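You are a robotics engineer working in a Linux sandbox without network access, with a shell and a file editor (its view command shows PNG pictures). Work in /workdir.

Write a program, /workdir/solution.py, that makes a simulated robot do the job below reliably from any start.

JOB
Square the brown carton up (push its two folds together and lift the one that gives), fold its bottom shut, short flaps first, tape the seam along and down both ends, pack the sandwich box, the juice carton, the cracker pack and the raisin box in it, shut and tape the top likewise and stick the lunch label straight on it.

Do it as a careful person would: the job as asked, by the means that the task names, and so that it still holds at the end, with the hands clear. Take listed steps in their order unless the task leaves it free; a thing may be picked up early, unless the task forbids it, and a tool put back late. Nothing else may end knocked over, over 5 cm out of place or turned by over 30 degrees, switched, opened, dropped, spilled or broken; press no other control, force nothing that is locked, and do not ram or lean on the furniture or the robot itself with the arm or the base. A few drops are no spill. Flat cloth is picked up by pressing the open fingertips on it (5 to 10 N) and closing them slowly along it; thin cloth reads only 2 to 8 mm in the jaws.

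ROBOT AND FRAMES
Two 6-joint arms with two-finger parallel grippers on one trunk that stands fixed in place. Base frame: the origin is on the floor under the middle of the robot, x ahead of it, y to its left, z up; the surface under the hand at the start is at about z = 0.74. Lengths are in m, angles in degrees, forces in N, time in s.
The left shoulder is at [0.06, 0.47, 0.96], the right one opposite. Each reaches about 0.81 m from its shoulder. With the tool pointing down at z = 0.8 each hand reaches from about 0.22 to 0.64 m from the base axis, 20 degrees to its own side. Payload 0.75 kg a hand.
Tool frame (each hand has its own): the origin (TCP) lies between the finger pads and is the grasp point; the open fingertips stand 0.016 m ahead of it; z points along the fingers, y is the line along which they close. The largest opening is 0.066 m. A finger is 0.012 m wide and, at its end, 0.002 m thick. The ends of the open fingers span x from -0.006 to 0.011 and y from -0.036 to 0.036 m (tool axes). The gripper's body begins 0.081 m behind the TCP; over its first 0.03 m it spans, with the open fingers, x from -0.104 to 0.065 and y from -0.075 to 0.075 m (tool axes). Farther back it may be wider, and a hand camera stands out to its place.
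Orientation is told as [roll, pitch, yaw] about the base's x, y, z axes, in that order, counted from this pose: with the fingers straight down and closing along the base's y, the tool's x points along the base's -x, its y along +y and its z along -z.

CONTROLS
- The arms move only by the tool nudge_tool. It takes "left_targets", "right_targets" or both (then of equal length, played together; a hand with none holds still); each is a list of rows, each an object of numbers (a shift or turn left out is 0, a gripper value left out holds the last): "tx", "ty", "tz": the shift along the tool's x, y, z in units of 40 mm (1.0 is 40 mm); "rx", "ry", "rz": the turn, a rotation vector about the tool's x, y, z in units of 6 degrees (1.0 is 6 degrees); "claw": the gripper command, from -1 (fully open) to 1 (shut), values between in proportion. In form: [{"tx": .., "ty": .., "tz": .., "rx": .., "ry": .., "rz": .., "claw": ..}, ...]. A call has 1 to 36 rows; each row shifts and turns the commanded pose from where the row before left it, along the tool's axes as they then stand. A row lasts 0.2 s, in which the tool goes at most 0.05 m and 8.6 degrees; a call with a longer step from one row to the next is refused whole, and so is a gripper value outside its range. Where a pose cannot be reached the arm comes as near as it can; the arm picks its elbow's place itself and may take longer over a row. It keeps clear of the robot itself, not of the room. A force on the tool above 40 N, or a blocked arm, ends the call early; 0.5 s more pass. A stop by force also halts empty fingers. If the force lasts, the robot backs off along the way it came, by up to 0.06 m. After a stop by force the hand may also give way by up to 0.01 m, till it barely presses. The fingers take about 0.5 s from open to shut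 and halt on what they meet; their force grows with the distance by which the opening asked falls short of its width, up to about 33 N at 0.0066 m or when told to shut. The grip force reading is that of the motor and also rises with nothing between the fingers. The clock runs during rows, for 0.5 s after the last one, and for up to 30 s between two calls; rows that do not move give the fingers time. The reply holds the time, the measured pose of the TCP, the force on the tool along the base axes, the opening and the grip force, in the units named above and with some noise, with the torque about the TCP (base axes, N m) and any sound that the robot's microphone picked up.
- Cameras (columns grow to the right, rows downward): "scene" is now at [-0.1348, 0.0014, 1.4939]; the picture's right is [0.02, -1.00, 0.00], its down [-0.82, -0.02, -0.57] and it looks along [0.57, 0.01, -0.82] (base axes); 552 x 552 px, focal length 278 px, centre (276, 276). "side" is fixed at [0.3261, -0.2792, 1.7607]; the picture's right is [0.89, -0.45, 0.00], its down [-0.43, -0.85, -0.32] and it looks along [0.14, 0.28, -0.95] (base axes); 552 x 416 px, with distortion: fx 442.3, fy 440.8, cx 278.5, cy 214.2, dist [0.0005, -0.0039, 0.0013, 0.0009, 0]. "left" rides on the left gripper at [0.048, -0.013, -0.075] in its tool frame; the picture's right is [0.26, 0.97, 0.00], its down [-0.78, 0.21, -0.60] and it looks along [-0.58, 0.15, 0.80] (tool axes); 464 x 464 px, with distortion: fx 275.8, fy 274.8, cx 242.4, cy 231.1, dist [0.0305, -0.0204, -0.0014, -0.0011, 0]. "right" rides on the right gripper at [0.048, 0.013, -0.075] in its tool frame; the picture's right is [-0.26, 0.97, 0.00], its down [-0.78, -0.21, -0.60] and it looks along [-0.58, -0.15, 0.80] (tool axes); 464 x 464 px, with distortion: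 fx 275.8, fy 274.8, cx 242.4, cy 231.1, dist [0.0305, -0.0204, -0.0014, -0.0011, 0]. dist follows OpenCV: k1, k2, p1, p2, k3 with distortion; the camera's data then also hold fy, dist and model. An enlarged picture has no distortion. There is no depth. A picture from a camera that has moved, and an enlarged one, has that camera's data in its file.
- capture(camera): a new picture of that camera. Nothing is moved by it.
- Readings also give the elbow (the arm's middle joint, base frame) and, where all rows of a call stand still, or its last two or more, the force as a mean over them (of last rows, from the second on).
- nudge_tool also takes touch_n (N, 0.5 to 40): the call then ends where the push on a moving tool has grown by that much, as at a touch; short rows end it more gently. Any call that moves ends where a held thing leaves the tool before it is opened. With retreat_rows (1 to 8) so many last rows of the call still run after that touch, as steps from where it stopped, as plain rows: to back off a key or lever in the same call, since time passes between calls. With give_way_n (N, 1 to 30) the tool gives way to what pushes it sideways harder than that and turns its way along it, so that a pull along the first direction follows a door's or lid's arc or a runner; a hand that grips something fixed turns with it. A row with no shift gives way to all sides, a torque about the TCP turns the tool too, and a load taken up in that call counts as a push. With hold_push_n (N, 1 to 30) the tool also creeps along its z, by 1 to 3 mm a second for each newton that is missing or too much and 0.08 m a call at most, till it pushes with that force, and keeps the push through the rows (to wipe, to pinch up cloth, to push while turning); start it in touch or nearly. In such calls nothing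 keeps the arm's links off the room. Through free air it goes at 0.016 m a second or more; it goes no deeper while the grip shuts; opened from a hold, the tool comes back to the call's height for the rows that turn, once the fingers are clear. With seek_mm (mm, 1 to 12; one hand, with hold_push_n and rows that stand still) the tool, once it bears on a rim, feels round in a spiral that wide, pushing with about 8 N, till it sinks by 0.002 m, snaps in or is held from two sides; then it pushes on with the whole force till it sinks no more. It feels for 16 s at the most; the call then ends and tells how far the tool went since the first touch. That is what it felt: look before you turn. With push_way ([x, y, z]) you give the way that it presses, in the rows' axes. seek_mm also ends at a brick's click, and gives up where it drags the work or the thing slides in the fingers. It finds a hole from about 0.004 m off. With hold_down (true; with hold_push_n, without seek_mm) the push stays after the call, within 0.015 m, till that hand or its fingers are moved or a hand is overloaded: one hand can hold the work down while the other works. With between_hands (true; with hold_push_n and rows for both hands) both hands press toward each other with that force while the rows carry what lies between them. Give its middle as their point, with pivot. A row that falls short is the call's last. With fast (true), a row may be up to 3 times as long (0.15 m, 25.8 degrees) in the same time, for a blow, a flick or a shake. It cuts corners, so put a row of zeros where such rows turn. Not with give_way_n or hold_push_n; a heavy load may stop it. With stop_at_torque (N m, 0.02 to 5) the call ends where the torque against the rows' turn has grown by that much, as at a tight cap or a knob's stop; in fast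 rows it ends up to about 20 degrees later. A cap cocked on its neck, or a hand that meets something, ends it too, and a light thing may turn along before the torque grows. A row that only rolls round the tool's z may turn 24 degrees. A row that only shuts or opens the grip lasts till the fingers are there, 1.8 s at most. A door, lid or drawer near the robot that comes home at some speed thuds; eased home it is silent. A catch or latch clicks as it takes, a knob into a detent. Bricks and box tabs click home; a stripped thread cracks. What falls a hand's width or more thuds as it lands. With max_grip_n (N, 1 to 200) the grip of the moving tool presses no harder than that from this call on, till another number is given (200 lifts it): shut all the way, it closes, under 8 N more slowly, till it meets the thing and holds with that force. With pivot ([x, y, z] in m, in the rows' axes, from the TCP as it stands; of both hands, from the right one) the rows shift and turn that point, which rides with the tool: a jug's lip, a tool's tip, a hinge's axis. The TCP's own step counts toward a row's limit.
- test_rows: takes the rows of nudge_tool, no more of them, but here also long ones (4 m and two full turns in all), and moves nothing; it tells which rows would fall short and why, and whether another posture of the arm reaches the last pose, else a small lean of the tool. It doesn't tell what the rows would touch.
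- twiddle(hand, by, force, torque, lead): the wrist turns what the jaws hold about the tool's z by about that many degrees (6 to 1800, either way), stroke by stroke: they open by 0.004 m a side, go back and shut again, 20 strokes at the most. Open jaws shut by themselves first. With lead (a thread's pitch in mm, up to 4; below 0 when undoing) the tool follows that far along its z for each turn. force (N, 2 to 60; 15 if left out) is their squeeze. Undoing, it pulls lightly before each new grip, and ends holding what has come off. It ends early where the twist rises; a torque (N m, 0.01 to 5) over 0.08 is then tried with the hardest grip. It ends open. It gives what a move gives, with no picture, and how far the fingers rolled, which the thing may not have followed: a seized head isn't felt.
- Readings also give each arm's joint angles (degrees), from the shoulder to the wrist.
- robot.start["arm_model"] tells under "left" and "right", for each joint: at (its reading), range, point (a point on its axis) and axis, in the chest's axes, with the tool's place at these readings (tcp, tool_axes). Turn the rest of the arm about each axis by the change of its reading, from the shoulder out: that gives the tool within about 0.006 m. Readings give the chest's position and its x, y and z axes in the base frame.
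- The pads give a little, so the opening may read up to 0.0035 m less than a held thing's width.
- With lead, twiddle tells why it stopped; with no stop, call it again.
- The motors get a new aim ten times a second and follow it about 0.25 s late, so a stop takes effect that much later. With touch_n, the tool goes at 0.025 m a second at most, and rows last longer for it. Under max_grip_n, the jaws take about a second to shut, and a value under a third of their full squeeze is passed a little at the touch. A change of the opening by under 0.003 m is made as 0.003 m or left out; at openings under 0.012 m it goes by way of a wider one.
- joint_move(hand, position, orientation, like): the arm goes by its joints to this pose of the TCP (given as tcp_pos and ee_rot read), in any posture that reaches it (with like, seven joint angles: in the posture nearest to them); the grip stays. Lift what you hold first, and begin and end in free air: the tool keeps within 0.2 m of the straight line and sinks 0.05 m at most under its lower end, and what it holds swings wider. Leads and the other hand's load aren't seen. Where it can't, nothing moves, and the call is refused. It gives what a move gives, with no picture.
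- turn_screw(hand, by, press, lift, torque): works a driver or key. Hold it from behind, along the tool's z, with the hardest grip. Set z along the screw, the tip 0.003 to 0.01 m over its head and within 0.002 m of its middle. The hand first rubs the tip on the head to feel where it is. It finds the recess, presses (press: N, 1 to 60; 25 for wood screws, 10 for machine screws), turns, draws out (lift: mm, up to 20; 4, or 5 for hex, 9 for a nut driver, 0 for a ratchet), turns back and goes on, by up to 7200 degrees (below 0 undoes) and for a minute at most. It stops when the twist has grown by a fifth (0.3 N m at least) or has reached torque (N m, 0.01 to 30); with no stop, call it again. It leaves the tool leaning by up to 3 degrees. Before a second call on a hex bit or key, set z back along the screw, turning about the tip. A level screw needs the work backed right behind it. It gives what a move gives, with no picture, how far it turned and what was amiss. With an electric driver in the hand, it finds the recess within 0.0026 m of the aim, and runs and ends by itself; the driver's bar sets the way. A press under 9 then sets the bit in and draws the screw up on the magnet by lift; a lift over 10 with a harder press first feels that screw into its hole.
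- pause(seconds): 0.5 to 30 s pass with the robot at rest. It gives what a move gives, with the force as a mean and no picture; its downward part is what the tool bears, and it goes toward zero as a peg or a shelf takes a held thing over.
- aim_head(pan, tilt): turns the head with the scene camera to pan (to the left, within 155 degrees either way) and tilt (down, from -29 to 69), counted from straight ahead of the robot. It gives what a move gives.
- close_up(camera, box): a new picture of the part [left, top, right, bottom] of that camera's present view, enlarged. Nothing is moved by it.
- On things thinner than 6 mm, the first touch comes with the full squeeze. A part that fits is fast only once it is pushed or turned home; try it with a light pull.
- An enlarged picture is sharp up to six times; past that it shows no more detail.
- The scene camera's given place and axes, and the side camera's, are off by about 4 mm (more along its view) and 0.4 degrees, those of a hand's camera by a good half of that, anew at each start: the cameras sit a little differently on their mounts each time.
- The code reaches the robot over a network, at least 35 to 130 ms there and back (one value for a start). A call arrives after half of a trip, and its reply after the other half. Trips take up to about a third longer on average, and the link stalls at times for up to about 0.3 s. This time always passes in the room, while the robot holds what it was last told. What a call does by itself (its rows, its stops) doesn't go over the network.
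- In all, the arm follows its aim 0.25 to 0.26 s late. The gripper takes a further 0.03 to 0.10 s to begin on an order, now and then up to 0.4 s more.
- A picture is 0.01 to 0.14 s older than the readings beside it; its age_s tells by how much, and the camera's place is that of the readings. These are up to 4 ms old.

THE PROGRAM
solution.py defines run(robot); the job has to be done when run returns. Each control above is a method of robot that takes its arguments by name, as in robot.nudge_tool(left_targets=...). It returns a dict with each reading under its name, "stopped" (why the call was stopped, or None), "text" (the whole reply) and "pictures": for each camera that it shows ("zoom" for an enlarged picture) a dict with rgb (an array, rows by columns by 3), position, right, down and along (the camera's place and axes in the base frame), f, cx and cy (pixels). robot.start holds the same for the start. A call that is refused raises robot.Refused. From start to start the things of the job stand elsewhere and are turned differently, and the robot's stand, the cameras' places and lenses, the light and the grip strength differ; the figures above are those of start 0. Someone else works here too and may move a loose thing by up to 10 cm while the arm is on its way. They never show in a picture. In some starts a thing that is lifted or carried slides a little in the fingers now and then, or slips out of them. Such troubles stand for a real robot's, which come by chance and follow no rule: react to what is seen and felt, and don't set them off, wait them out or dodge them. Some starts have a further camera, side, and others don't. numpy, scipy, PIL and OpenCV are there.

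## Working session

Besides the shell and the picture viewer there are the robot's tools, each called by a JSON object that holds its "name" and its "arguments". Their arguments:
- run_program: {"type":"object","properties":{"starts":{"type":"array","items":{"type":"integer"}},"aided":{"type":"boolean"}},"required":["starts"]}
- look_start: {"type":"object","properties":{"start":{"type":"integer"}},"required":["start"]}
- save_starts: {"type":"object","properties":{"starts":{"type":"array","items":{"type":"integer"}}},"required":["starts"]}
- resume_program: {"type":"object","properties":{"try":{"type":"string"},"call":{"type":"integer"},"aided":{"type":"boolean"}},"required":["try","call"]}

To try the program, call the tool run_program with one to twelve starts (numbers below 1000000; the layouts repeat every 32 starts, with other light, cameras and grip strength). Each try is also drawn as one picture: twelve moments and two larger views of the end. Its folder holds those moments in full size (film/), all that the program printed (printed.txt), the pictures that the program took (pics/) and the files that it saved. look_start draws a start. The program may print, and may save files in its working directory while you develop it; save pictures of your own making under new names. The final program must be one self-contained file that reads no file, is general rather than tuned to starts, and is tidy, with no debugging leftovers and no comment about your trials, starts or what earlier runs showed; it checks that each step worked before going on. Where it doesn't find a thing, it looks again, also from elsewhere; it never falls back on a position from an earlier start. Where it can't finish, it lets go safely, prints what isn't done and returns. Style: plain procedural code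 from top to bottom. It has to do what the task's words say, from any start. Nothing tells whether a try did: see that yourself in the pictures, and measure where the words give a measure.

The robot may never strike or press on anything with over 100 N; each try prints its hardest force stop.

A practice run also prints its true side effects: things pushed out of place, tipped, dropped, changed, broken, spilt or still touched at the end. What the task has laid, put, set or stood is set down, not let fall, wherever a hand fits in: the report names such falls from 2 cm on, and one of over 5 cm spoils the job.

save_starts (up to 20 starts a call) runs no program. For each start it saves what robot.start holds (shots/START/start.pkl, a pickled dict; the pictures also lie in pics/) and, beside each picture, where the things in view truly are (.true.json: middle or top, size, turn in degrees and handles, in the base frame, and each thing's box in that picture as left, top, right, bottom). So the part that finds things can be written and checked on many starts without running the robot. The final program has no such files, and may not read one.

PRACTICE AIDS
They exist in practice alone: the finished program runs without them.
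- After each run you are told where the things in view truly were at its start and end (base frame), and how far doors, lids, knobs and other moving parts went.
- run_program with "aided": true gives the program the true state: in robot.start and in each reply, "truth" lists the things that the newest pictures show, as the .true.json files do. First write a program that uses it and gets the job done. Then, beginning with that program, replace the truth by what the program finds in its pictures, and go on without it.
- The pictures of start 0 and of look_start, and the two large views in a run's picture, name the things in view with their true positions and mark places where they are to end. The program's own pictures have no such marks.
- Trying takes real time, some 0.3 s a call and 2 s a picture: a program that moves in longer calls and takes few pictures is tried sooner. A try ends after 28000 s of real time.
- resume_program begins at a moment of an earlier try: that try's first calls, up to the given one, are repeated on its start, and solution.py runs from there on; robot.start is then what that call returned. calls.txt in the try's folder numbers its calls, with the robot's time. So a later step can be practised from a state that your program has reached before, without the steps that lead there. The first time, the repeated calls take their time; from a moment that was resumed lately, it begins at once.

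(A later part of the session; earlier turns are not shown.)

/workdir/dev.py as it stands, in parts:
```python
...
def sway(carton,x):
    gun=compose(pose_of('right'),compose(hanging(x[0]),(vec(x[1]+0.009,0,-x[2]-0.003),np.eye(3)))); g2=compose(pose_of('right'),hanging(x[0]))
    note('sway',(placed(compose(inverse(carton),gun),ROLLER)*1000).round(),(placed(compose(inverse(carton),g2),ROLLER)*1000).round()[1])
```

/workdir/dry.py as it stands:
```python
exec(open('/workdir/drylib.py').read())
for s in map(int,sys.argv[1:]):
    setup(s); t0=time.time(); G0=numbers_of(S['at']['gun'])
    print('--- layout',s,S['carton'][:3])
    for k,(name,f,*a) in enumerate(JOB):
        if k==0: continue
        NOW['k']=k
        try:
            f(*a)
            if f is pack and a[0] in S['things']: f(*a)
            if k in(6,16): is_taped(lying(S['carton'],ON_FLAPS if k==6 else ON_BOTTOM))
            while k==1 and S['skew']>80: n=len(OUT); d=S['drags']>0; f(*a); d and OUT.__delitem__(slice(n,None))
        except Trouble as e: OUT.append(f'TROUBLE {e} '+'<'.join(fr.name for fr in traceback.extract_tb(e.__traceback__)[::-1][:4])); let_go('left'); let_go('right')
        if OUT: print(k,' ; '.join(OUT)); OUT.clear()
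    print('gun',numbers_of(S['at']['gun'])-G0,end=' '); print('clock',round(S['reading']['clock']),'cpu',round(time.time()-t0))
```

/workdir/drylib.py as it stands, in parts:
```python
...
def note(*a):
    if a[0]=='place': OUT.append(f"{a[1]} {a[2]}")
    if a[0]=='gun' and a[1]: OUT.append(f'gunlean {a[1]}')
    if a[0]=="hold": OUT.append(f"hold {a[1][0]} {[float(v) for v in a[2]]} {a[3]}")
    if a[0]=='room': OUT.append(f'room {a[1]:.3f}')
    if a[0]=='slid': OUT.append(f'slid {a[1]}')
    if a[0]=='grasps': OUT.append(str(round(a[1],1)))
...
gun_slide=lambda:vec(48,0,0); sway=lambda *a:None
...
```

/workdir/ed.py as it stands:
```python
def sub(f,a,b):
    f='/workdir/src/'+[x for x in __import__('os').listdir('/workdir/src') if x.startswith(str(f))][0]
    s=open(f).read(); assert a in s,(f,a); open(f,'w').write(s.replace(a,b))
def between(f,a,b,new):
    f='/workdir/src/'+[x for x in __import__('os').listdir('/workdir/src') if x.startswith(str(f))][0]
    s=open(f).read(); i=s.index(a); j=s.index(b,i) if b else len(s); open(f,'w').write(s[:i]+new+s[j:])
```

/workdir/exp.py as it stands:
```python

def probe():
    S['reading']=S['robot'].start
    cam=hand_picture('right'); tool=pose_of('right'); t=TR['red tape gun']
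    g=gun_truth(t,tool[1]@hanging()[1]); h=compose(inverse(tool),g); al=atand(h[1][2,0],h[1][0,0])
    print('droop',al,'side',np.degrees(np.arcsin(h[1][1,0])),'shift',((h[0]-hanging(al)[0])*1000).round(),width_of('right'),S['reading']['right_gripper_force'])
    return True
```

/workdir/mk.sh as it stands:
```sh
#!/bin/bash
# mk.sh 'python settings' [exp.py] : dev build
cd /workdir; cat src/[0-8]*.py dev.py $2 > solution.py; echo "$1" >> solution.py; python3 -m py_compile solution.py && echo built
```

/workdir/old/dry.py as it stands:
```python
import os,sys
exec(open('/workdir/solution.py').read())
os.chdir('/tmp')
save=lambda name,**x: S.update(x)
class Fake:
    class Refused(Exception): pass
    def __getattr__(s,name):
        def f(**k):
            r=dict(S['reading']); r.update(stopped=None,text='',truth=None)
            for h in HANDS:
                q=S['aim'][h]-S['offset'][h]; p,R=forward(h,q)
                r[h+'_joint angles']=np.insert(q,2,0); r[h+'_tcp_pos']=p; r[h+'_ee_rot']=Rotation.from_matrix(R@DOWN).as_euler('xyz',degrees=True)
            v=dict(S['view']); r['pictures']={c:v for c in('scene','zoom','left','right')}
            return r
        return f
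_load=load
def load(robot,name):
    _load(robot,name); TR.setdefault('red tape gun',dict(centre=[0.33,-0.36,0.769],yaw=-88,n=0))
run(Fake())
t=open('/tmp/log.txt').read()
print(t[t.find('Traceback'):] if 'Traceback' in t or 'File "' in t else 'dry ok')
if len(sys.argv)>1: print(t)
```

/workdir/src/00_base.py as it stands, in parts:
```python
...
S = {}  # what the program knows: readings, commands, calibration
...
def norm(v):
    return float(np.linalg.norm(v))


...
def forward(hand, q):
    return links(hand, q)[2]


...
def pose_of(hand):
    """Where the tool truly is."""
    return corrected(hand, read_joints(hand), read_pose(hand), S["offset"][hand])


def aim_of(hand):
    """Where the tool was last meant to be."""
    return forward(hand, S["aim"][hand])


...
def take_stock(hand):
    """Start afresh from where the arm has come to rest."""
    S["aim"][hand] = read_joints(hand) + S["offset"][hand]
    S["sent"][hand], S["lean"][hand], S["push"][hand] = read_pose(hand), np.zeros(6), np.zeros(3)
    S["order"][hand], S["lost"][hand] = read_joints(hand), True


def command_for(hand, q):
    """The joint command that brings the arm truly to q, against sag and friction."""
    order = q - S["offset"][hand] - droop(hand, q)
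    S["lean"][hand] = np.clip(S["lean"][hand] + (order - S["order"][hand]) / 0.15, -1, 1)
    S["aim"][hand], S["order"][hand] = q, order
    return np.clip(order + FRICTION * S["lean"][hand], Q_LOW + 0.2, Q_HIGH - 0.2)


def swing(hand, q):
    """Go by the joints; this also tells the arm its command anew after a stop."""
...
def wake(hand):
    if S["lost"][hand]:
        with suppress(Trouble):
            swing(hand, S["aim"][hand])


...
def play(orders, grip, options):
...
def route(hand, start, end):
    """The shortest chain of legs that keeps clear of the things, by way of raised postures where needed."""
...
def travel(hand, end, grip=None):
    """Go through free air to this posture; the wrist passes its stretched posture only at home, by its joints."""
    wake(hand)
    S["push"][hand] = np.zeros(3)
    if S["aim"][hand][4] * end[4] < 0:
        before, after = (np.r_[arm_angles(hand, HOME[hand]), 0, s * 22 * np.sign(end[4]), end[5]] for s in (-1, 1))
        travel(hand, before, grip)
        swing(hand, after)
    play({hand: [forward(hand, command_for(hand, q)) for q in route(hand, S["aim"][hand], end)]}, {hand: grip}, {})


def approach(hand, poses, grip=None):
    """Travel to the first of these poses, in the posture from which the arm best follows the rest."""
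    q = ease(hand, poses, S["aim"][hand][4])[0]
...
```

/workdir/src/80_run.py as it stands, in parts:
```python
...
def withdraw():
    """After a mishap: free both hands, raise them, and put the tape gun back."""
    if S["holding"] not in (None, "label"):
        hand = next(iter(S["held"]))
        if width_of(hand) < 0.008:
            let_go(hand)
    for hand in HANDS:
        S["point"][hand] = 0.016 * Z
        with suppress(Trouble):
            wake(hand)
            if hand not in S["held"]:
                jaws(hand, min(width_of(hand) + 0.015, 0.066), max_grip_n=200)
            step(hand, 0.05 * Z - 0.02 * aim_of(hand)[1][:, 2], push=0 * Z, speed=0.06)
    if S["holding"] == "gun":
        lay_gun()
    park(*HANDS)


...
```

```bash
cd /workdir && cat > _e.py <<'E'
from ed import *
sub('00','''    play({hand: [forward(hand, command_for(hand, q)) for q in route(hand, S["aim"][hand], end)]}, {hand: grip}, {})
''','''    play({hand: [forward(hand, command_for(hand, q)) for q in route(hand, S["aim"][hand], end)]}, {hand: grip}, {})
    if norm(pose_of(hand)[0] - aim_of(hand)[0]) > 0.008:
        note("TROUBLE astray", hand, pose_of(hand)[0] - aim_of(hand)[0])
        swing(hand, end)
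''')
sub('80','''        S["point"][hand] = 0.016 * Z
        with suppress(Trouble):
            wake(hand)''','''        S["point"][hand] = 0.016 * Z
        take_stock(hand)
        with suppress(Trouble):
            wake(hand)''')
E
python3 _e.py; cat src/55_tape.py; grep -h "lag" runs/101_*/log.txt | head -20; grep -hE "sway|down roller" runs/101_start{97,107,110}/log.txt | cut -c1-130 | head -60
```

```text
# ------------------------------------------------------------------- taping

GUN_POINTS = np.vstack([HANDLE[0], ROLL[0, ::3], ROLL[0, 1::3], drum(*ROLLER[:2], 0.014, -0.029, 0.029)[0, ::3]])
NOSE_DOWN = np.column_stack([-Z, X, -Y])
TAPING_PLACE = vec(0.355, -0.05, -28)


def hanging(droop_angle=48):
    """The gun in the tool's axes, as it hangs from the fingers."""
    R = np.column_stack([vec(cosd(droop_angle), 0, sind(droop_angle)), -Y, vec(sind(droop_angle), 0, -cosd(droop_angle))])
    return vec(0, 0, 0.006) + R @ vec(0.047, 0.0165, 0.014), R


def gun_grasp(gun, lean=0):
    return compose(gun, (vec(-0.053, -0.017, -0.005 + 0.02 * sind(lean)), rx(-lean) @ np.diag([1, -1, -1])))


def gun_arc(gun):
    """The hand's way from the gun lying flat to the gun hanging free, its nose staying on the table at first."""
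    grasp, nose = gun_grasp(gun), gun[1][:, 0]
    return [shifted(grasp, 0.22 * sind(a) * Z + 0.2 * (1 - cosd(a)) * nose) for a in range(0, 51, 10)] + [shifted(grasp, 0.24 * Z + 0.06 * nose)]


def off_body(pose):
    return gap_to(placed(pose, GRIPPER), BODY)


def grip_gun(lean):
    """Shut the fingers lightly on the handle, after a look from close by."""
    grasp = gun_grasp(S["at"]["gun"], lean)
    approach("right", [shifted(grasp, 0.09 * Z), grasp], grip=0.066)
    go("right", shifted(grasp, 0.045 * Z))
    cam = hand_picture("right")
    gun = settle(cam, gun_parts(cam), S["at"]["gun"], (0.003, 0.003, 0))
    note("gun", lean, (gun[0] - S["at"]["gun"][0]) * 1000, share(cam, colour(cam, "red"), placed(gun, HANDLE)))
    if norm(gun[0] - S["at"]["gun"][0]) > 0.02 or share(cam, colour(cam, "red"), placed(gun, HANDLE)) < 0.6:
        raise Trouble("the tape gun has been moved")
    note_gun(gun)
    go("right", shifted(gun_grasp(gun, lean), 0.035 * Z), grip=0.042 + lean / 3000, least=3)
    go("right", gun_grasp(gun, lean), speed=0.06)
    width = jaws("right", 0, 6, max_grip_n=15)
    note("gun width", width)
    if not 0.015 < width < 0.027 + lean / 2000:
        raise Trouble("the fingers have missed the tape gun's handle")


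def slide_gun(goal):
    """Slide the gun over the table; the fingers lean where it lies too near the robot to be taken from straight above."""
    lean = max(range(0, 21, 4), key=lambda lean: min(0.01, off_body(gun_grasp(S["at"]["gun"], lean))))
    grip_gun(lean)
    go("right", gun_grasp(goal, lean), speed=0.04, spin=12)
    jaws("right", 0.05, max_grip_n=200)
    note_gun(goal)
    step("right", 0.09 * Z)


def room_for_gun(gun, carton):
    """How far the gun's handle and the hand on it stay from the shut carton."""
    return gap_to(np.vstack([placed(gun, HANDLE[0]), placed(gun_grasp(gun), GRIPPER)]), [(shifted(carton, (LID - 1) * Z), vec(END, FLANK, 1))])


def make_room():
    """Slide the gun aside for the time being if it lies too near the place for taping."""
    def cost(gun):
        others = crowding(placed(gun, GUN_POINTS), 0.02, ("carton", "gun", "gun handle")) + lack(off_body(gun_grasp(gun)), 0.015)
        return lack(room_for_gun(gun, carton), 0.035) + others + 30 * norm(gun[0] - p)

    look_for_gun()
    carton, (p, R) = lying(TAPING_PLACE, ON_FLAPS), S["at"]["gun"]
    note("room", room_for_gun((p, R), carton))
    if room_for_gun((p, R), carton) < 0.015 and "gun's place" not in S:
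        moves = product((0.02, 0.04, 0.06, 0.08), (-120, -105, -90, -75), (0, 10, 20))
        aside = min(((p + far * heading(way), R @ rz(yaw)) for far, way, yaw in moves), key=cost)
        slide_gun(aside)
        note("slid", numbers_of(S["at"]["gun"]) - numbers_of((p, R)))
        S["gun's place"] = p + (aside[0] - p) * min(1, 0.035 / norm(aside[0] - p)), aside[1]
        park("right")
        look_for_gun()


def take_gun():
    for _ in range(3):
        park("right")
        look_for_gun()
        places = [shifted(S["at"]["gun"], out * S["at"]["gun"][1][:, 1]) for out in np.arange(0, 0.07, 0.003)]
        if off_body(gun_grasp(places[0])) > 0.004:
            break
        slide_gun(max(places[3:], key=lambda gun: min(0.01, off_body(gun_grasp(gun)))))
    grip_gun(0)
    take_up("right", "gun", placed(hanging(), GUN_POINTS), (0.42, vec(0.06, 0, 0.04)))
    del S["things"]["gun handle"]
    go("right", gun_arc(S["at"]["gun"])[1:], speed=0.07)
    jaws("right", 0, max_grip_n=200)


def gun_in_hand():
    """Hold the gun up before the head to see by what angle it droops in the fingers."""
    R = rz(-25) @ NOSE_DOWN
    approach("right", [compose((vec(0.2, -0.22, 0.93) - R @ ROLLER, R), inverse(hanging()))])
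    cam, tool = head_picture(vec(0.2, -0.22, 1), 0.15), pose_of("right")
    strand = drum(*ROLLER[:2], ROLLER_RADIUS, -0.023, 0.025)
    strand[0, 8:16, :2] = 0.06, 0.045

    def solids(x):
        return placed(compose(tool, hanging(x[0])), np.concatenate([ROLL, strand])) + x[1] * cam["right"] + x[2] * cam["down"]

    tape = colour(cam, "tape")
    x, _ = best_of(lambda x: under(cam, tape - 0.3, solids(x))[0], [vec(a, 0, 0) for a in (34, 48, 62)], (3, 0.004, 0.004))
    note("held", x, share(cam, tape, solids(x)), width_of("right"))
    if share(cam, tape, solids(x)) < 0.42 or not 30 < x[0] < 62 or norm(x[1:]) > 0.02:
        raise Trouble("the tape gun does not hang as it should")
    return x[0] + 1.4


def gun_slide():
    """As the hand's camera sees it: how far the gun droops, and how far it has slid toward its nose and toward its plate."""
    cam, tool = hand_picture("right"), pose_of("right")
    parts = gun_parts(cam)

    def score(x):
        gun = compose(tool, compose(hanging(x[0]), (vec(x[1] + 0.009, 0, -x[2] - 0.003), np.eye(3))))
        return sum(under(cam, weights, placed(gun, solids))[0] for weights, solids in parts)

    x = best_of(score, product((36, 48, 60), (-0.01, 0.005, 0.02), (0, 0.012, 0.024)), (3, 0.004, 0.004))[0]
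    note("slide", x * (1, 1000, 1000))
    return x


def gun_rest():
    """Where the gun is laid down: where it lay, but after the top near its first place if it has been slid aside."""
    return S.get("gun's place", S["at"]["gun"]) if S["stance"] == "upright" else S["at"]["gun"]


def lay_gun():
    gun, slide = gun_rest(), np.clip(gun_slide()[1:] + (0.001, -0.004), 0, 0.03)
    way = gun_arc(shifted(gun, slide[1] * Z - slide[0] * gun[1][:, 0]))[::-1]
    approach("right", way)
    go("right", way[1:3], speed=0.07)
    S["load"]["right"] = (0.0, np.zeros(3))
    go("right", way[3:], speed=0.07)
    jaws("right", 0.042)
    let_go("right")
    note_gun(gun)
    step("right", 0.1 * Z)


def rolling(carton, held, along, height, lean):
    """The tool pose that has the gun's roller here, its handle leaning so far toward the near end."""
    R = ry(-lean) @ NOSE_DOWN
    return compose(carton, compose((vec(along, 0, LID + height) - R @ ROLLER, R), inverse(held)))


def taping_way(carton, held):
    out, r = END + ROLLER_RADIUS, ROLLER_RADIUS
    stops = ((out + 0.015, 0.01, 0), (out + 0.015, -0.043, 0), (out, r, 0), (0.05, r, 15), (-END, r, 25),
             (-out - 0.008, r, 54), (-out - 0.014, -0.012, 56), (-out - 0.014, -0.047, 56), (-out - 0.06, 0.022, 35))
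    return [rolling(carton, held, *at) for at in stops]


def bear_down(pose, push):
    """Press the roller down at this pose and follow till the flaps are met; returns how much lower they lie than thought."""
    depth = 0.0
    for _ in range(2):
        go("right", shifted(pose, -depth * Z), push=push, speed=0.03, least=3)
        depth += np.clip((placed(aim_of("right"), S["point"]["right"]) - placed(pose_of("right"), S["point"]["right"]))[2], -0.008, 0.008)
    note("bear", round(depth * 1000, 1), force_on("right"))
    if depth > 0.014:
        raise Trouble("the roller has missed the carton")
    go("right", shifted(pose, -depth * Z), speed=0.03)
    return depth


def hold_flaps_shut():
    """Press the long flaps down with the left hand; returns the carton's pose, which that may shift."""
    over_flaps, on_flaps = across_seam(standing(), 0, -0.04, 0.06), across_seam(standing(), 0, -0.032)
    approach("left", [over_flaps, on_flaps], grip=0)
    confirm_carton()
    go("left", on_flaps, speed=0.05, push=-10 * Z)
    go("left", on_flaps, push=-20 * Z, least=3)
    place = fit_carton(carton_picture(), S["stance"], np.r_[S["carton"], S["skew"], SHUT], free=False)
    note("pressed", (place[:3] - S["carton"]) * (1000, 1000, 1), place[:3], tr())
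    note_carton(S["stance"], place, S["skew"], (90, 90, 70, 70))
    return standing()


def draw_tape(droop_angle):
    """Hold the flaps shut with the left hand and roll the tape up the far end, along the seam and down the near end."""
    carton = hold_flaps_shut()
    u, w = carton[1][:, 0], carton[1][:, 1]
    out, r = END + ROLLER_RADIUS, ROLLER_RADIUS

    def at(along, height, lean, aside=0.003):
        return shifted(rolling(carton, hanging(droop_angle - lean / 20), along, height, lean), aside * w)

    S["point"]["right"] = placed(hanging(droop_angle), ROLLER)
    approach("right", taping_way(carton, hanging(droop_angle)))
    before = gun_slide()
    sway(carton, before)
    if np.any(before[1:] > (0.018, 0.01)):
        raise Trouble("the tape gun has slid in the fingers")
    go("right", at(out + 0.015, -0.037, 0), speed=0.07)
    wg("free")
    note("free", 1000 * (pose_of("right")[0] - aim_of("right")[0]))
    check_free("right", 0.009)
    go("right", at(out, -0.037, 0), speed=0.03, push=-10 * u, least=4)
    wg("touch")
    go("right", at(out, 0.006, 0), speed=0.03)
    wg("up")
    go("right", at(out, r + 0.006, 0), push=-2 * u, least=4)
    wg("corner")
    go("right", [at(out - 0.006, r + 0.01, 2), at(END - 0.016, r + 0.007, 6)], speed=0.03, push=-3 * u)
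    wg("over")
    top = r - bear_down(at(END - 0.018, r, 8), -12 * Z - 3 * u)
    wg("top")
    go("right", at(0.05, top, 15), speed=0.04)
    go("left", across_seam(carton, 0, -0.032, 0.006), push=0 * Z, least=2)
    go("left", across_seam(carton, 0.02, 0.045, 0.03))
    go("left", across_seam(carton, 0.02, 0.045), speed=0.05)
    go("left", across_seam(carton, 0.02, 0.045), push=-15 * Z, least=3)
    top -= bear_down(at(0.05, top, 15), -12 * Z - 3 * u)
    wg("mid")
    go("right", [at(0, top, 18), at(-END + 0.004, top, 22)], speed=0.04)
    wg("end")
    go("right", at(-END, top, 50), push=-6 * Z)
    wg("edge")
    go("right", at(-out - 0.008, r + 0.003, 54), speed=0.03, push=-2 * Z)
    for first, last, aside in ((-0.012, -0.012, 0.012), (-0.024, -0.045, 0.018)):  # the push sways the gun to the right
        go("right", at(-out - 0.014, first, 56, aside - 0.008), speed=0.04, push=0 * Z)
        go("right", at(-out, first, 56, aside), speed=0.03, push=10 * u, least=3)
        wg("wall")
        go("right", at(-out, last, 56, aside), speed=0.03)
        wg("down")
        sway(carton, gun_slide())
        go("right", at(-out - 0.014, last, 56, 0.01), speed=0.04, push=0 * Z, least=2)
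    go("right", [at(-out - 0.06, 0.022, 35), at(-out - 0.06, 0.075, 20)], speed=0.06)
    S["point"]["right"] = 0.016 * Z
    go("left", across_seam(carton, 0.02, 0.045, 0.03), push=0 * Z)
    step("left", 0.05 * Z + 0.05 * w)


def tape_shown(cam, carton, spots):
    """For each of these places on the carton's middle line, whether its colour differs from the card on both sides."""
    picture = np.log(cv2.GaussianBlur(cam["rgb"].astype(np.float32), (0, 0), 1.5) + 5)
    at = project(cam, placed(carton, np.array(spots)[:, None] + np.outer((-0.012, 0.012, -0.042, 0.042), Y))) - 0.5
    colours = cv2.remap(picture, at.astype(np.float32), None, cv2.INTER_LINEAR)
    red, green, blue = (colours[:, :2] - colours[:, 2:]).mean(1).T
    note("tape", (np.linalg.norm([red - green, green - blue, (red + green + blue) / 9], axis=0) * 100).round().astype(int))
    return np.linalg.norm([red - green, green - blue, (red + green + blue) / 9], axis=0) > 0.04


def is_taped(carton):
    """See the tape along the seam and down the near end from the head, and down the far end from the right hand."""
    cam, end = head_picture(carton[0] + LID * Z, 0.15), placed(carton, vec(END, 0, 0.03))
    seam = tape_shown(cam, carton, [(along, 0, LID) for along in np.linspace(-0.095, 0.095, 20)])
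    near = tape_shown(cam, carton, [(-END, 0, height) for height in (0.04, 0.032, 0.024)])
    views = [looking_at("right", end, heading(S["carton"][2] + azimuth, tilt), 0.24) for azimuth in (120, 140, 160) for tilt in (35, 50)]
    approach("right", [min(views, key=lambda pose: strain("right", [pose], ()))], grip=0.066)
    far = tape_shown(hand_picture("right"), carton, [(END, 0, height) for height in (0.04, 0.032, 0.024)])
    return seam.mean() > 0.85 and near.all() and far.all()


def tape_seam(stance):
    if not fold_long_flaps(stance):
        return False
    if min(S["flaps"][2:]) > 75:
        if is_taped(standing()):
            return True
        if S["done"].count(stance + " strip") >= 3:
            S["doubts"].append(f"the tape may not be whole on the side that was up with the carton {stance}")
            return True
    take_gun()
    draw_tape(gun_in_hand())
    S["done"].append(stance + " strip")
    lay_gun()
    S["flaps"][:] = SHUT
[66] lag [4. 4.] [-1. -1.]
[67] lag [-3.  0.] [1. 1.]
[71] lag [3. 2.] [-2.  1.]
[72] lag [3. 2.] [-2.  1.]
[67] lag [-5.  2.] [-4.  1.]
[68] lag [4. 6.] [-3.  2.]
[68] lag [-10.  -4.] [-0.  1.]
[69] lag [-10.  -4.] [-1.  2.]
[79] lag [-4. -1.] [-1.  2.]
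[80] lag [ 1. -1.] [-0.  3.]
[67] lag [1. 2.] [-3.  2.]
[68] lag [1. 1.] [ 1. -0.]
[196] sway [135.  12.  56.] 14.000
[220]  down roller [-121.  -12.  -28.] lean 49 skew -5 al 40 side 8 F [-16.  11.  -4.] m [ 0.346 -0.051]
[221] sway [-100.   76.   35.] 73.000
[226]  down roller [-123.  -12.  -55.] lean 49 skew -9 al 37 side 9 F [-8.  0.  2.] m [ 0.345 -0.051]
[227] sway [-96.  78.   6.] 72.000
[427] sway [136.  15.  56.] 15.000
[451]  down roller [-119.   -5.   -8.] lean 54 skew -5 al 40 side 5 F [-15.   6.  -1.] m [ 0.348 -0.042]
[452] sway [-112.   70.   50.] 68.000
[457]  down roller [-126.  -16.  -56.] lean 48 skew -11 al 36 side 10 F [-8.  1.  1.] m [ 0.348 -0.042]
[458] sway [-91.  80.   5.] 72.000
[225] sway [133.   9.  59.] 10.000
[249]  down roller [-122.   -2.  -27.] lean 50 skew -5 al 40 side 7 F [-15.   9.  -4.] m [ 0.337 -0.088]
[250] sway [-100.   73.   38.] 70.000
[255]  down roller [-122.   -1.  -57.] lean 50 skew -7 al 39 side 8 F [-9.  1.  2.] m [ 0.337 -0.088]
[256] sway [-98.  76.   9.] 73.000
[456] sway [135.   8.  57.] 9.000
[480]  down roller [-121.   -4.   -9.] lean 55 skew -5 al 40 side 3 F [-16.   7.  -2.] m [ 0.346 -0.052]
[481] sway [-111.   62.   49.] 63.000
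[486]  down roller [-125.  -14.  -55.] lean 50 skew -10 al 36 side 8 F [-8.  1.  1.] m [ 0.346 -0.051]
[487] sway [-95.  73.   8.] 68.000
[207] sway [137.   4.  54.] 1.000
[231]  down roller [-119.   -4.  -34.] lean 50 skew -3 al 44 side 8 F [-16.   9.  -4.] m [ 0.322 -0.09 ]
[232] sway [-88.  71.  29.] 63.000
[237]  down roller [-119.    4.  -62.] lean 50 skew -3 al 44 side 8 F [-9.  1.  2.] m [ 0.322 -0.089]
[238] sway [-87.  90.   2.] 78.000
[438] sway [135.  -2.  49.] -3.000
[462]  down roller [-126.  -23.  -36.] lean 48 skew -11 al 36 side 10 F [-17.  10.  -6.] m [ 0.337 -0.076]
[463] sway [-79.  68.  26.] 55.000
[468]  down roller [-125.  -21.  -62.] lean 48 skew -12 al 34 side 10 F [-7.  0.  1.] m [ 0.337 -0.076]
[469] sway [-80.  66.  -1.] 53.000
```

```bash
cd /workdir && grep -hE "slide|sway|down roller|held" runs/101_start{97,107}/log.txt | cut -c1-130 | head -30; grep -n "ROLLER\b.*=\|^HANDLE\|^ROLL" src/*.py | head; grep -n "def gun_parts" -A8 src/30_things.py
```

```text
[189] held [46.5    0.004  0.001] 0.610 0.022
[196] slide [52.5 -2.  -5. ]
[196] sway [135.  12.  56.] 14.000
[220]  down roller [-121.  -12.  -28.] lean 49 skew -5 al 40 side 8 F [-16.  11.  -4.] m [ 0.346 -0.051]
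[221] slide [63.  8. -5.]
[221] sway [-100.   76.   35.] 73.000
[226]  down roller [-123.  -12.  -55.] lean 49 skew -9 al 37 side 9 F [-8.  0.  2.] m [ 0.345 -0.051]
[227] slide [60.75 11.   -2.  ]
[227] sway [-96.  78.   6.] 72.000
[232] slide [60.  2. -8.]
[420] held [47.25   0.002  0.003] 0.604 0.022
[427] slide [52.5  0.  -4. ]
[427] sway [136.  15.  56.] 15.000
[451]  down roller [-119.   -5.   -8.] lean 54 skew -5 al 40 side 5 F [-15.   6.  -1.] m [ 0.348 -0.042]
[452] slide [61.5  2.  -5. ]
[452] sway [-112.   70.   50.] 68.000
[457]  down roller [-126.  -16.  -56.] lean 48 skew -11 al 36 side 10 F [-8.  1.  1.] m [ 0.348 -0.042]
[458] slide [61.5 15.  -1. ]
[458] sway [-91.  80.   5.] 72.000
[463] slide [60.  1. -8.]
[197] STOP stopped in row 6 (right hand): the held thing left the tool; the commanded pose is now the measured one
[197] TROUBLE a move was cut short (stopped in row 6 (right hand): the held thing left the tool)
[218] held [45.75  -0.003  0.008] 0.630 0.022
[225] slide [50.25  0.   -4.  ]
[225] sway [133.   9.  59.] 10.000
[249]  down roller [-122.   -2.  -27.] lean 50 skew -5 al 40 side 7 F [-15.   9.  -4.] m [ 0.337 -0.088]
[250] slide [61.5  4.  -4. ]
[250] sway [-100.   73.   38.] 70.000
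[255]  down roller [-122.   -1.  -57.] lean 50 skew -7 al 39 side 8 F [-9.  1.  2.] m [ 0.337 -0.088]
[256] slide [60.75  4.   -4.  ]
src/30_things.py:26:ROLLER, ROLLER_RADIUS = vec(0.1415, -0.0505, 0), 0.012
src/30_things.py:27:HANDLE = block(vec(-0.093, -0.017, 0), (0.128, 0.02, 0.03))
src/30_things.py:28:ROLL, HUB = drum(0.033, 0.0105, 0.054, -0.023, 0.025), drum(0.033, 0.0105, 0.037, 0.024, 0.025)
84:def gun_parts(cam):
85-    red, tape = colour(cam, "red"), colour(cam, "tape")
86-    return [(2 * red - 1, HANDLE), (red - 0.5, HUB), (np.maximum(red, tape) - 0.5, ROLL)]
87-
88-
89-def find_gun(cam):
90-    red, tape = colour(cam, "red"), colour(cam, "tape")
91-
92-    def score(x):
```

```bash
cd /workdir && for d in runs/09[789]_* runs/10[01]_*; do awk -v d=${d#runs/} '/held \[/{h=$0; gsub(/.*held \[ */,"",h); split(h,a," ")} /down roller/{s=$0; gsub(/.*roller \[ */,"",s); split(s,b," "); n++; printf "%s%s", (n%2? d" droop "a[1]" y ":" "), b[2]; if(n%2==0) printf "\n"}' $d/log.txt; done; cat tp.py; python3 tp.py 97
```

```text
097_start23 droop 46.5 y -6. -10.
097_start23 droop 45.75 y -3. -7.
097_start23 droop 46. y -5. -9.
097_start25 droop 47.25 y -10. -5.
097_start25 droop 48. y -8. -5.
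097_start66 droop 46.75 y 3. 5.
097_start66 droop 46.75 y -5. -4.
097_start74 droop 45. y -9. -10.
097_start74 droop 45. y 3. -4.
097_start76 droop 47.25 y -10. -7.
097_start76 droop 46.75 y -5. -6.
097_start76 droop 46.75 y -3. -3.
097_start79 droop 48. y -1. 4.
097_start79 droop 46.75 y -5. -7.
098_start76 droop 46.75 y -8. -7.
098_start76 droop 47.25 y -4. -2.
099_start76 droop 47.5 y -2. 3.
100_start100 droop 46.5 y 6. 5.
100_start100 droop 48. y 13. 18.
100_start108 droop 45. y -0. 0.
100_start108 droop 46.5 y 1. -1.
100_start111 droop 46. y -1. -1.
100_start111 droop 46. y -12. -13.
100_start87 droop 45. y -0. -4.
100_start87 droop 46. y 2. -3.
100_start99 droop 46. y -15. -14.
100_start99 droop 45.25 y -1. -13.
101_start101 droop 43.75 y -1. 2.
101_start101 droop 43.75 y 6. 5.
101_start107 droop 45.75 y -2. -1.
101_start107 droop 46.5 y -4. -14.
101_start110 droop 48. y -4. 4.
101_start110 droop 46.5 y -23. -21.
101_start132 droop 47.5 y -7. -10.
101_start132 droop 47.5 y -15. -14.
101_start97 droop 46.5 y -12. -12.
101_start97 droop 47.25 y -5. -16.
import glob,re,sys
for d in sorted(glob.glob('runs/*')):
    if int(d[5:8])<int(sys.argv[1]): continue
    try: L=open(d+'/log.txt').read().splitlines()
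    except: continue
    job=None
    for i,l in enumerate(L):
        m=re.match(r'\[(\d+)\] == (\d+)',l)
        if m: job=m[2]
        m=re.match(r'\[(\d+)\] free \[(.*)\]',l)
        if m:
            n0=int(m[1]); out=[]
            for l2 in L[i+1:i+45]:
                m2=re.match(r'\[(\d+)\] (.*)',l2)
                if not m2: continue
                n=int(m2[1])-n0; t=m2[2].strip()
                if t.startswith('seen') or t.startswith('=='): break
                if t.startswith('heard'): out.append(f"{n}:"+''.join(w.strip()[0] for w in t[6:].split(',')))
                if t.startswith('bear'): out.append('b'+t.split()[1][:-2]+'/'+re.findall(r'[-\d.]+',t)[-1])
                if t.startswith('down') and not any(o.startswith('y') for o in out): out.append('y'+re.findall(r'[-\d]+',t)[1])
            print(d[5:8],d.split('start')[1],job,[round(float(v)) for v in m[2].split()],' '.join(out))
097 23 6 [0, 0, -2] 1:r 5:sr b-9.7/5.6 b0.5/10.6 16:s 18:r 20:r y-6 25:r 29:s
097 23 6 [-1, 0, -3] 1:r 2:r 5:r b-9.7/5.3 8:r b0.6/10.4 16:rrrr 20:r y-3 25:r 29:s
097 23 16 [-1, -2, 2] 1:r 2:sr 4:r b-10.9/8.9 8:r b0.5/9.6 16:rrrr 20:r y-5 25:rsr 26:r 29:s
097 25 6 [1, -1, 3] 1:r 2:r 5:r b-4.3/1.4 8:r b0.4/10.8 16:rrrr 20:r y-10 25:r 29:s
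097 25 16 [1, -2, 2] 1:r 2:r 5:r b-4.1/4.2 8:r b0.4/8.1 16:rrrr 20:r y-8 25:r 26:sr 29:s
097 66 6 [-1, 0, 3] 1:r 2:r 5:r b-6.6/1.4 8:r b0.2/7.5 16:rrrr 20:r y3 25:r 29:s
097 66 16 [0, 1, 2] 1:r 2:rr 5:r b-3.8/2.7 8:r b-0.3/6.6 16:rrrr 20:r y-5 25:r 26:sr 29:s
097 74 6 [2, -2, -5] 2:rr 4:r b-11.7/5.6 8:rr b1.0/10.2 16:rrrr 19:r 20:r y-9 25:r 29:s
097 74 16 [1, -2, 4] 1:r 2:r 5:r b-5.6/3.3 8:r b1.4/10.2 16:rrrr 20:r y3 25:r 26:rsr 29:s
097 76 6 [2, -1, 3] 1:r 2:r 5:r b-5.3/2.5 b0.4/9.3 16:s 20:r y-10 25:r 29:s
097 76 6 [0, -1, 2] 1:r 2:r 5:r b-2.3/1.1 8:r b0.3/10. 16:rrrr 20:r y-5 26:r 29:s
097 76 16 [1, 0, 3] 1:r 2:r 5:r b-5.1/3.2 8:r b0.4/9.5 16:rrrr 20:r y-3 25:r 26:sr 29:s
097 79 6 [1, 0, -2] 1:r 2:rr 5:r b-3.1/3.1 8:r b0.0/10. 16:rrrr 20:r y-1 25:r 26:r 29:s
097 79 16 [1, -1, 4] 1:r 2:r 5:r b-2.4/6.7 8:r b0.1/7.8 16:rrrr 20:r y-5 26:rsr 29:s
098 76 6 [1, 0, 2] 1:r 3:r 9:r b-5.2/3.6 13:r b0.5/8.4 22:rr 24:s 28:r y-8 34:r 39:s
098 76 6 [-1, 0, -1] 1:r 3:r 9:r b-5.5/1.2 13:r b0.5/11.2 22:rrrr 28:r y-4 34:r 39:s
099 76 6 [1, 0, 3] 1:r 2:rr 5:r b-0.4/10.9 9:r b0.4/9.6 18:rrrr 23:r y-2 28:r 29:r 32:s
100 100 6 [3, -2, -3] 1:r 2:rr 5:r b-3.4/3.2 8:r b0.4/8.5 17:rrrr 22:r y6 28:r 31:s
100 100 16 [0, -1, 4] 1:r 2:r 5:r b-5.8/2.4 8:r b-0.3/4. 17:rrrr 22:r y13 31:s
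100 108 6 [0, -2, 3] 1:r 2:r 5:r b-6.8/5.3 8:r b0.3/8. 17:rrrr 22:r y-0 27:r 31:s
100 108 16 [1, -2, 2] 1:r 2:r 5:r b-8.9/3.8 8:r b0.3/10.1 17:rrrr 22:r y1 27:r 28:sr 31:s
100 111 6 [-1, -2, 2] 1:r 2:r 5:r b-6.5/-0.6 8:r b0.3/10. 17:rrrr 22:r y-1 27:r 31:s
100 111 16 [1, -2, 2] 1:r 2:r 5:r b-3.2/4. 8:r b-0.2/5.4 17:rrrr 22:r y-12 27:r 28:sr 31:s
100 87 6 [0, -2, 3] 1:r 2:r 3:r 6:r b-4.8/-1. 8:r b1.5/9.7 17:rrrr 19:r 22:r y-0 27:r 31:s
100 87 16 [1, -2, 5] 1:r 2:r 5:r b-5.9/4.6 8:r b0.1/6.8 17:rrrr 22:r y2 27:r 28:sr 31:s
100 99 6 [0, 0, 0] 1:r 2:r 3:r 5:r b-2.4/5.3 8:r b0.4/11.2 17:rrrr 22:r y-15 28:r 31:s
100 99 16 [0, 0, 3] 1:r 2:r 5:r b-2.7/4.8 8:r b0.7/8.9 17:rrrr 22:r y-1 27:r 28:rsr 31:s
101 101 6 [1, 0, 2] 1:r 2:r 5:r b-7.7/6.5 8:r b0.5/11.6 16:rrrr 21:r y-1 27:r 32:s
101 101 16 [1, 0, 3] 1:r 2:r 5:r b-7.6/2.6 8:r b0.5/10.8 16:rrrr 21:r y6 27:r 28:sr 32:s
101 107 6 [0, -2, 3] 1:r 2:r 3:r 5:r b-3.5/-2.1 8:r b0.3/9.6 16:rrrr 21:r y-2 27:r 32:s
101 107 16 [2, -2, 4] 1:r 2:r 3:r 5:r b-2.1/8.5 8:r b0.3/11. 16:rrrr 21:r y-4 27:r 28:rsr 32:s
101 110 6 [0, 0, 3] 1:r 2:r 5:r b-7.0/-0.8 8:r b0.4/12.4 16:rrrr 21:r y-4 27:r 32:s
101 110 16 [-1, -2, 1] 1:r 2:r 5:r b-6.6/3.6 8:r b0.2/6.8 16:rrrr 21:r y-23 27:r 28:sr 32:s
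101 132 6 [0, -1, 2] 1:r 2:rr 5:r b-6.7/0.5 8:r b-0.2/6.3 16:rrrr 18:r 21:r y-7 27:r 32:s
101 132 16 [1, -1, 3] 1:r 2:r 5:r b-6.6/1.3 8:r b-0.3/7.5 16:rrrr 21:r y-15 28:sr 32:s
101 97 6 [1, 0, 1] 1:r 2:rr 5:r b-1.5/1.9 8:r b0.4/8.9 16:rrrr 21:r y-12 28:r 32:s
101 97 16 [0, -1, 3] 1:r 2:r 3:r 5:r b-0.9/8.2 8:r b-0.0/7.9 16:rrrr 21:r y-5 27:r 28:sr 32:s
```

```bash
cd /workdir && cat > _e.py <<'E'
from ed import *
sub('55','''    before = gun_slide()
    sway(carton, before)
    if np.any(before[1:] > (0.018, 0.01)):''','''    if np.any(gun_slide()[1:] > (0.018, 0.01)):''')
sub('55','''        sway(carton, gun_slide())
''','')
E
python3 _e.py; (python3 dry.py 0 1 2 4 5 7 8 9 11 12 13 14 15 > _a.txt 2>&1 &) ; python3 dry.py 16 17 18 19 20 21 22 23 24 25 26 27 > _b.txt 2>&1; sleep 30; cat _a.txt _b.txt | grep -E "^---|TROUBLE|Error|^1 |gap" | cut -c1-230
```

```text
--- layout 16 [  0.452  -0.019 -86.   ]
1 room 0.060 ; [  0.35    0.    -90.      0.125] 3.19 ; [-0.037  0.   ] 8.61 ; { tray 8,  gun handle -0,  gun handle 4} ; hold l [-0.02, -50.0, 12.0] 0 ; hold r [-0.02, 50.0, 12.0] 0
--- layout 17 [  0.456  -0.055 -91.   ]
1 room 0.060 ; [  0.425  -0.01  -96.      0.12 ] 1.18 ; [-0.007  0.026] 4.58 ; { gun handle -0,  gun handle 4} ; hold l [-0.02, -50.0, 12.0] 0 ; hold r [-0.02, 50.0, 12.0] 0
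--- layout 18 [  0.418   0.    -87.   ]
1 room 0.060 ; [  0.365  -0.01  -87.      0.13 ] 44.19 ; { feeder 10, l tray 0} ; [0.    0.019] 1.48 ; hold l [-0.02, -50.0, 12.0] 0 ; hold r [-0.02, 50.0, 12.0] 0
--- layout 19 [  0.511  -0.092 -98.   ]
1 room 0.060 ; [  0.35   0.01 -90.     0.13] 0.76 ; [ 0.03  -0.015] 10.16 ; { gun handle 4,  gun handle -5,  gun handle 1,  tray 12} ; hold l [-0.02, -25.0, 24.0] 1 ; hold r [-0.02, 50.0, 12.0] 0
--- layout 20 [  0.44   -0.095 -77.   ]
1 room 0.060 ; [  0.36   -0.04  -90.      0.105] 390.03 ; { gun handle -5} ; [ 0.037 -0.015] 21.39 ; { gun handle 7,  gun handle -7,  gun handle -5,  tray 11,  gun handle -5} ; hold l [-0.02, -50.0, 12.0] 0 ; hold r [-0.02, 50.0, 
--- layout 21 [   0.44    -0.039 -107.   ]
1 room 0.060 ; [  0.355  -0.01  -87.      0.13 ] 11.69 ; { gun handle 11, l sandwich box 6, l ease 0} ; [-0.049  0.007] 9.03 ; { feeder 8,  feeder 8} ; hold l [-0.02, -50.0, 12.0] 0 ; hold r [-0.02, 50.0, 12.0] 0
--- layout 22 [  0.432  -0.021 -97.   ]
1 room 0.060 ; [  0.425  -0.01  -94.5     0.12 ] 2.67 ; [-0.011  0.011] 1.57 ; hold l [-0.02, -50.0, 12.0] 0 ; hold r [-0.02, 50.0, 12.0] 0
--- layout 23 [  0.501   0.11  -80.   ]
1 room -0.055 ; slid [-0.04  -0.069 20.   ] ; [  0.39   0.04 -93.     0.13] 0.04 ; [ 0.    -0.011] 0.67 ; hold l [-0.02, -50.0, 12.0] 0 ; hold r [-0.02, 25.0, 36.0] 1
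--- layout 24 [  0.441   0.026 -93.   ]
1 room 0.060 ; [  0.41   0.   -93.     0.12] 0.12 ; [-0.011  0.   ] 0.72 ; hold l [-0.02, -50.0, 12.0] 0 ; hold r [-0.02, 50.0, 12.0] 0
--- layout 25 [   0.34    -0.043 -123.   ]
1 room 0.060 ; [   0.405   -0.02  -100.5      0.11 ] 8.74 ; { tray 14, l tray 6} ; [-0.045  0.011] 105.27 ; { tray 11,  gun handle -7,  tray 9,  gun handle -8,  tray 8,  gun handle -5,  tray 7,  gun handle -1,  tray 8,  gun handle
--- layout 26 [   0.461   -0.048 -118.   ]
1 room 0.060 ; [  0.37   -0.005 -93.      0.14 ] 1.91 ; [-0.026  0.015] 3.83 ; { feeder 11} ; hold l [-0.02, -25.0, 12.0] 6 ; hold r [-0.02, 50.0, 12.0] 0
--- layout 27 [  0.482   0.006 -89.   ]
1 room 0.060 ; [  0.41   0.   -90.     0.12] 1.77 ; [-0.007  0.   ] 0.19 ; hold l [-0.02, -50.0, 12.0] 0 ; hold r [-0.02, 50.0, 12.0] 0
```

```bash
cd /workdir && sleep 20; cat _a.txt | grep -E "^---|TROUBLE|Error|^1 |gap" | cut -c1-150; ./mk.sh "WATCH=('down',)"
```

```text
--- layout 0 [   0.434   -0.154 -106.   ]
1 room 0.132 ; [   0.35   -0.1  -102.      0.09] 21.71 ; { gun handle 15, r gun handle 6, r ease -2} ; [-0.049  0.022] 14.95 ; { feeder 8,  gun handle
--- layout 1 [  0.419   0.016 -73.   ]
1 room 0.034 ; [  0.345   0.04  -90.      0.14 ] 1.92 ; [-0.004  0.019] 1.13 ; { gun handle 7} ; hold l [-0.02, -50.0, 12.0] 0 ; hold r [-0.02, 50.0, 
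--- layout 2 [   0.301   -0.058 -100.   ]
1 room 0.152 ; [  0.325  -0.06  -91.5     0.07 ] 4.8 ; { feeder 17} ; [0.    0.022] 1.93 ; hold l [-0.02, -50.0, 12.0] 0 ; hold r [0.02, 50.0, 12.0] 0
--- layout 4 [  0.457   0.013 -88.   ]
1 room 0.005 ; slid [-0.005 -0.019 20.   ] ; [  0.39   0.04 -96.     0.13] 0.48 ; [-0.011  0.03 ] 3.68 ; { feeder 13} ; hold l [-0.02, -50.0, 12.0] 0 
--- layout 5 [   0.299   -0.122 -115.   ]
1 room 0.162 ; [  0.38  -0.1  -96.     0.12] 5.63 ; { feeder 16} ; [-0.022  0.037] 5.37 ; { gun handle 5} ; hold l [-0.02, -50.0, 12.0] 0 ; hold r [0.
--- layout 7 [  0.423  -0.091 -67.   ]
1 room 0.143 ; [  0.355  -0.08  -93.      0.12 ] 0.72 ; [ 0.019 -0.011] 3.8 ; { tray 11,  gun handle 5,  gun handle 4} ; hold l [-0.02, -50.0, 12.0] 0
--- layout 8 [   0.438   -0.045 -108.   ]
1 room 0.102 ; [  0.415  -0.06  -99.      0.14 ] 0.52 ; [-0.011  0.   ] 0.52 ; hold l [-0.02, -50.0, 12.0] 0 ; hold r [-0.02, 50.0, 12.0] 0
--- layout 9 [   0.412   -0.095 -103.   ]
1 room 0.069 ; [  0.35   -0.035 -94.5     0.135] 0.88 ; [-0.056  0.03 ] 14.55 ; { feeder 12,  gun handle -4,  gun handle 1} ; hold l [-0.02, -50.0, 12
--- layout 11 [   0.293   -0.047 -114.   ]
1 room 0.144 ; [  0.32   -0.065 -93.      0.14 ] 15.06 ; { feeder 10, l tray 4} ; [-0.011  0.004] 2.2 ; hold l [-0.02, -50.0, 12.0] 0 ; hold r [0.05, 
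--- layout 12 [  0.433   0.017 -92.   ]
1 room -0.009 ; slid [ 0.   -0.04 10.  ] ; [  0.355   0.04  -94.5     0.12 ] 0.35 ; [0. 0.] 0.07 ; hold l [-0.02, -50.0, 12.0] 0 ; hold r [-0.02, 50.0
--- layout 13 [  0.448   0.014 -79.   ]
1 room 0.060 ; [  0.395   0.02  -90.      0.12 ] 0.0 ; [-0.004  0.   ] 0.13 ; hold l [-0.02, -50.0, 12.0] 0 ; hold r [-0.02, 50.0, 12.0] 0
--- layout 14 [   0.358   -0.109 -112.   ]
1 room 0.188 ; [  0.31   -0.105 -94.5     0.015] 2.83 ; [-0.011  0.019] 2.28 ; hold l [-0.02, -50.0, 12.0] 0 ; hold r [0.0, 50.0, 12.0] 0
--- layout 15 [  0.492  -0.013 -95.   ]
1 room 0.001 ; slid [-0.005 -0.019 20.   ] ; [   0.455   -0.015 -102.       0.125] 0.71 ; [-0.015  0.   ] 0.96 ; hold l [-0.02, -50.0, 12.0] 0 ; hold 
built
```

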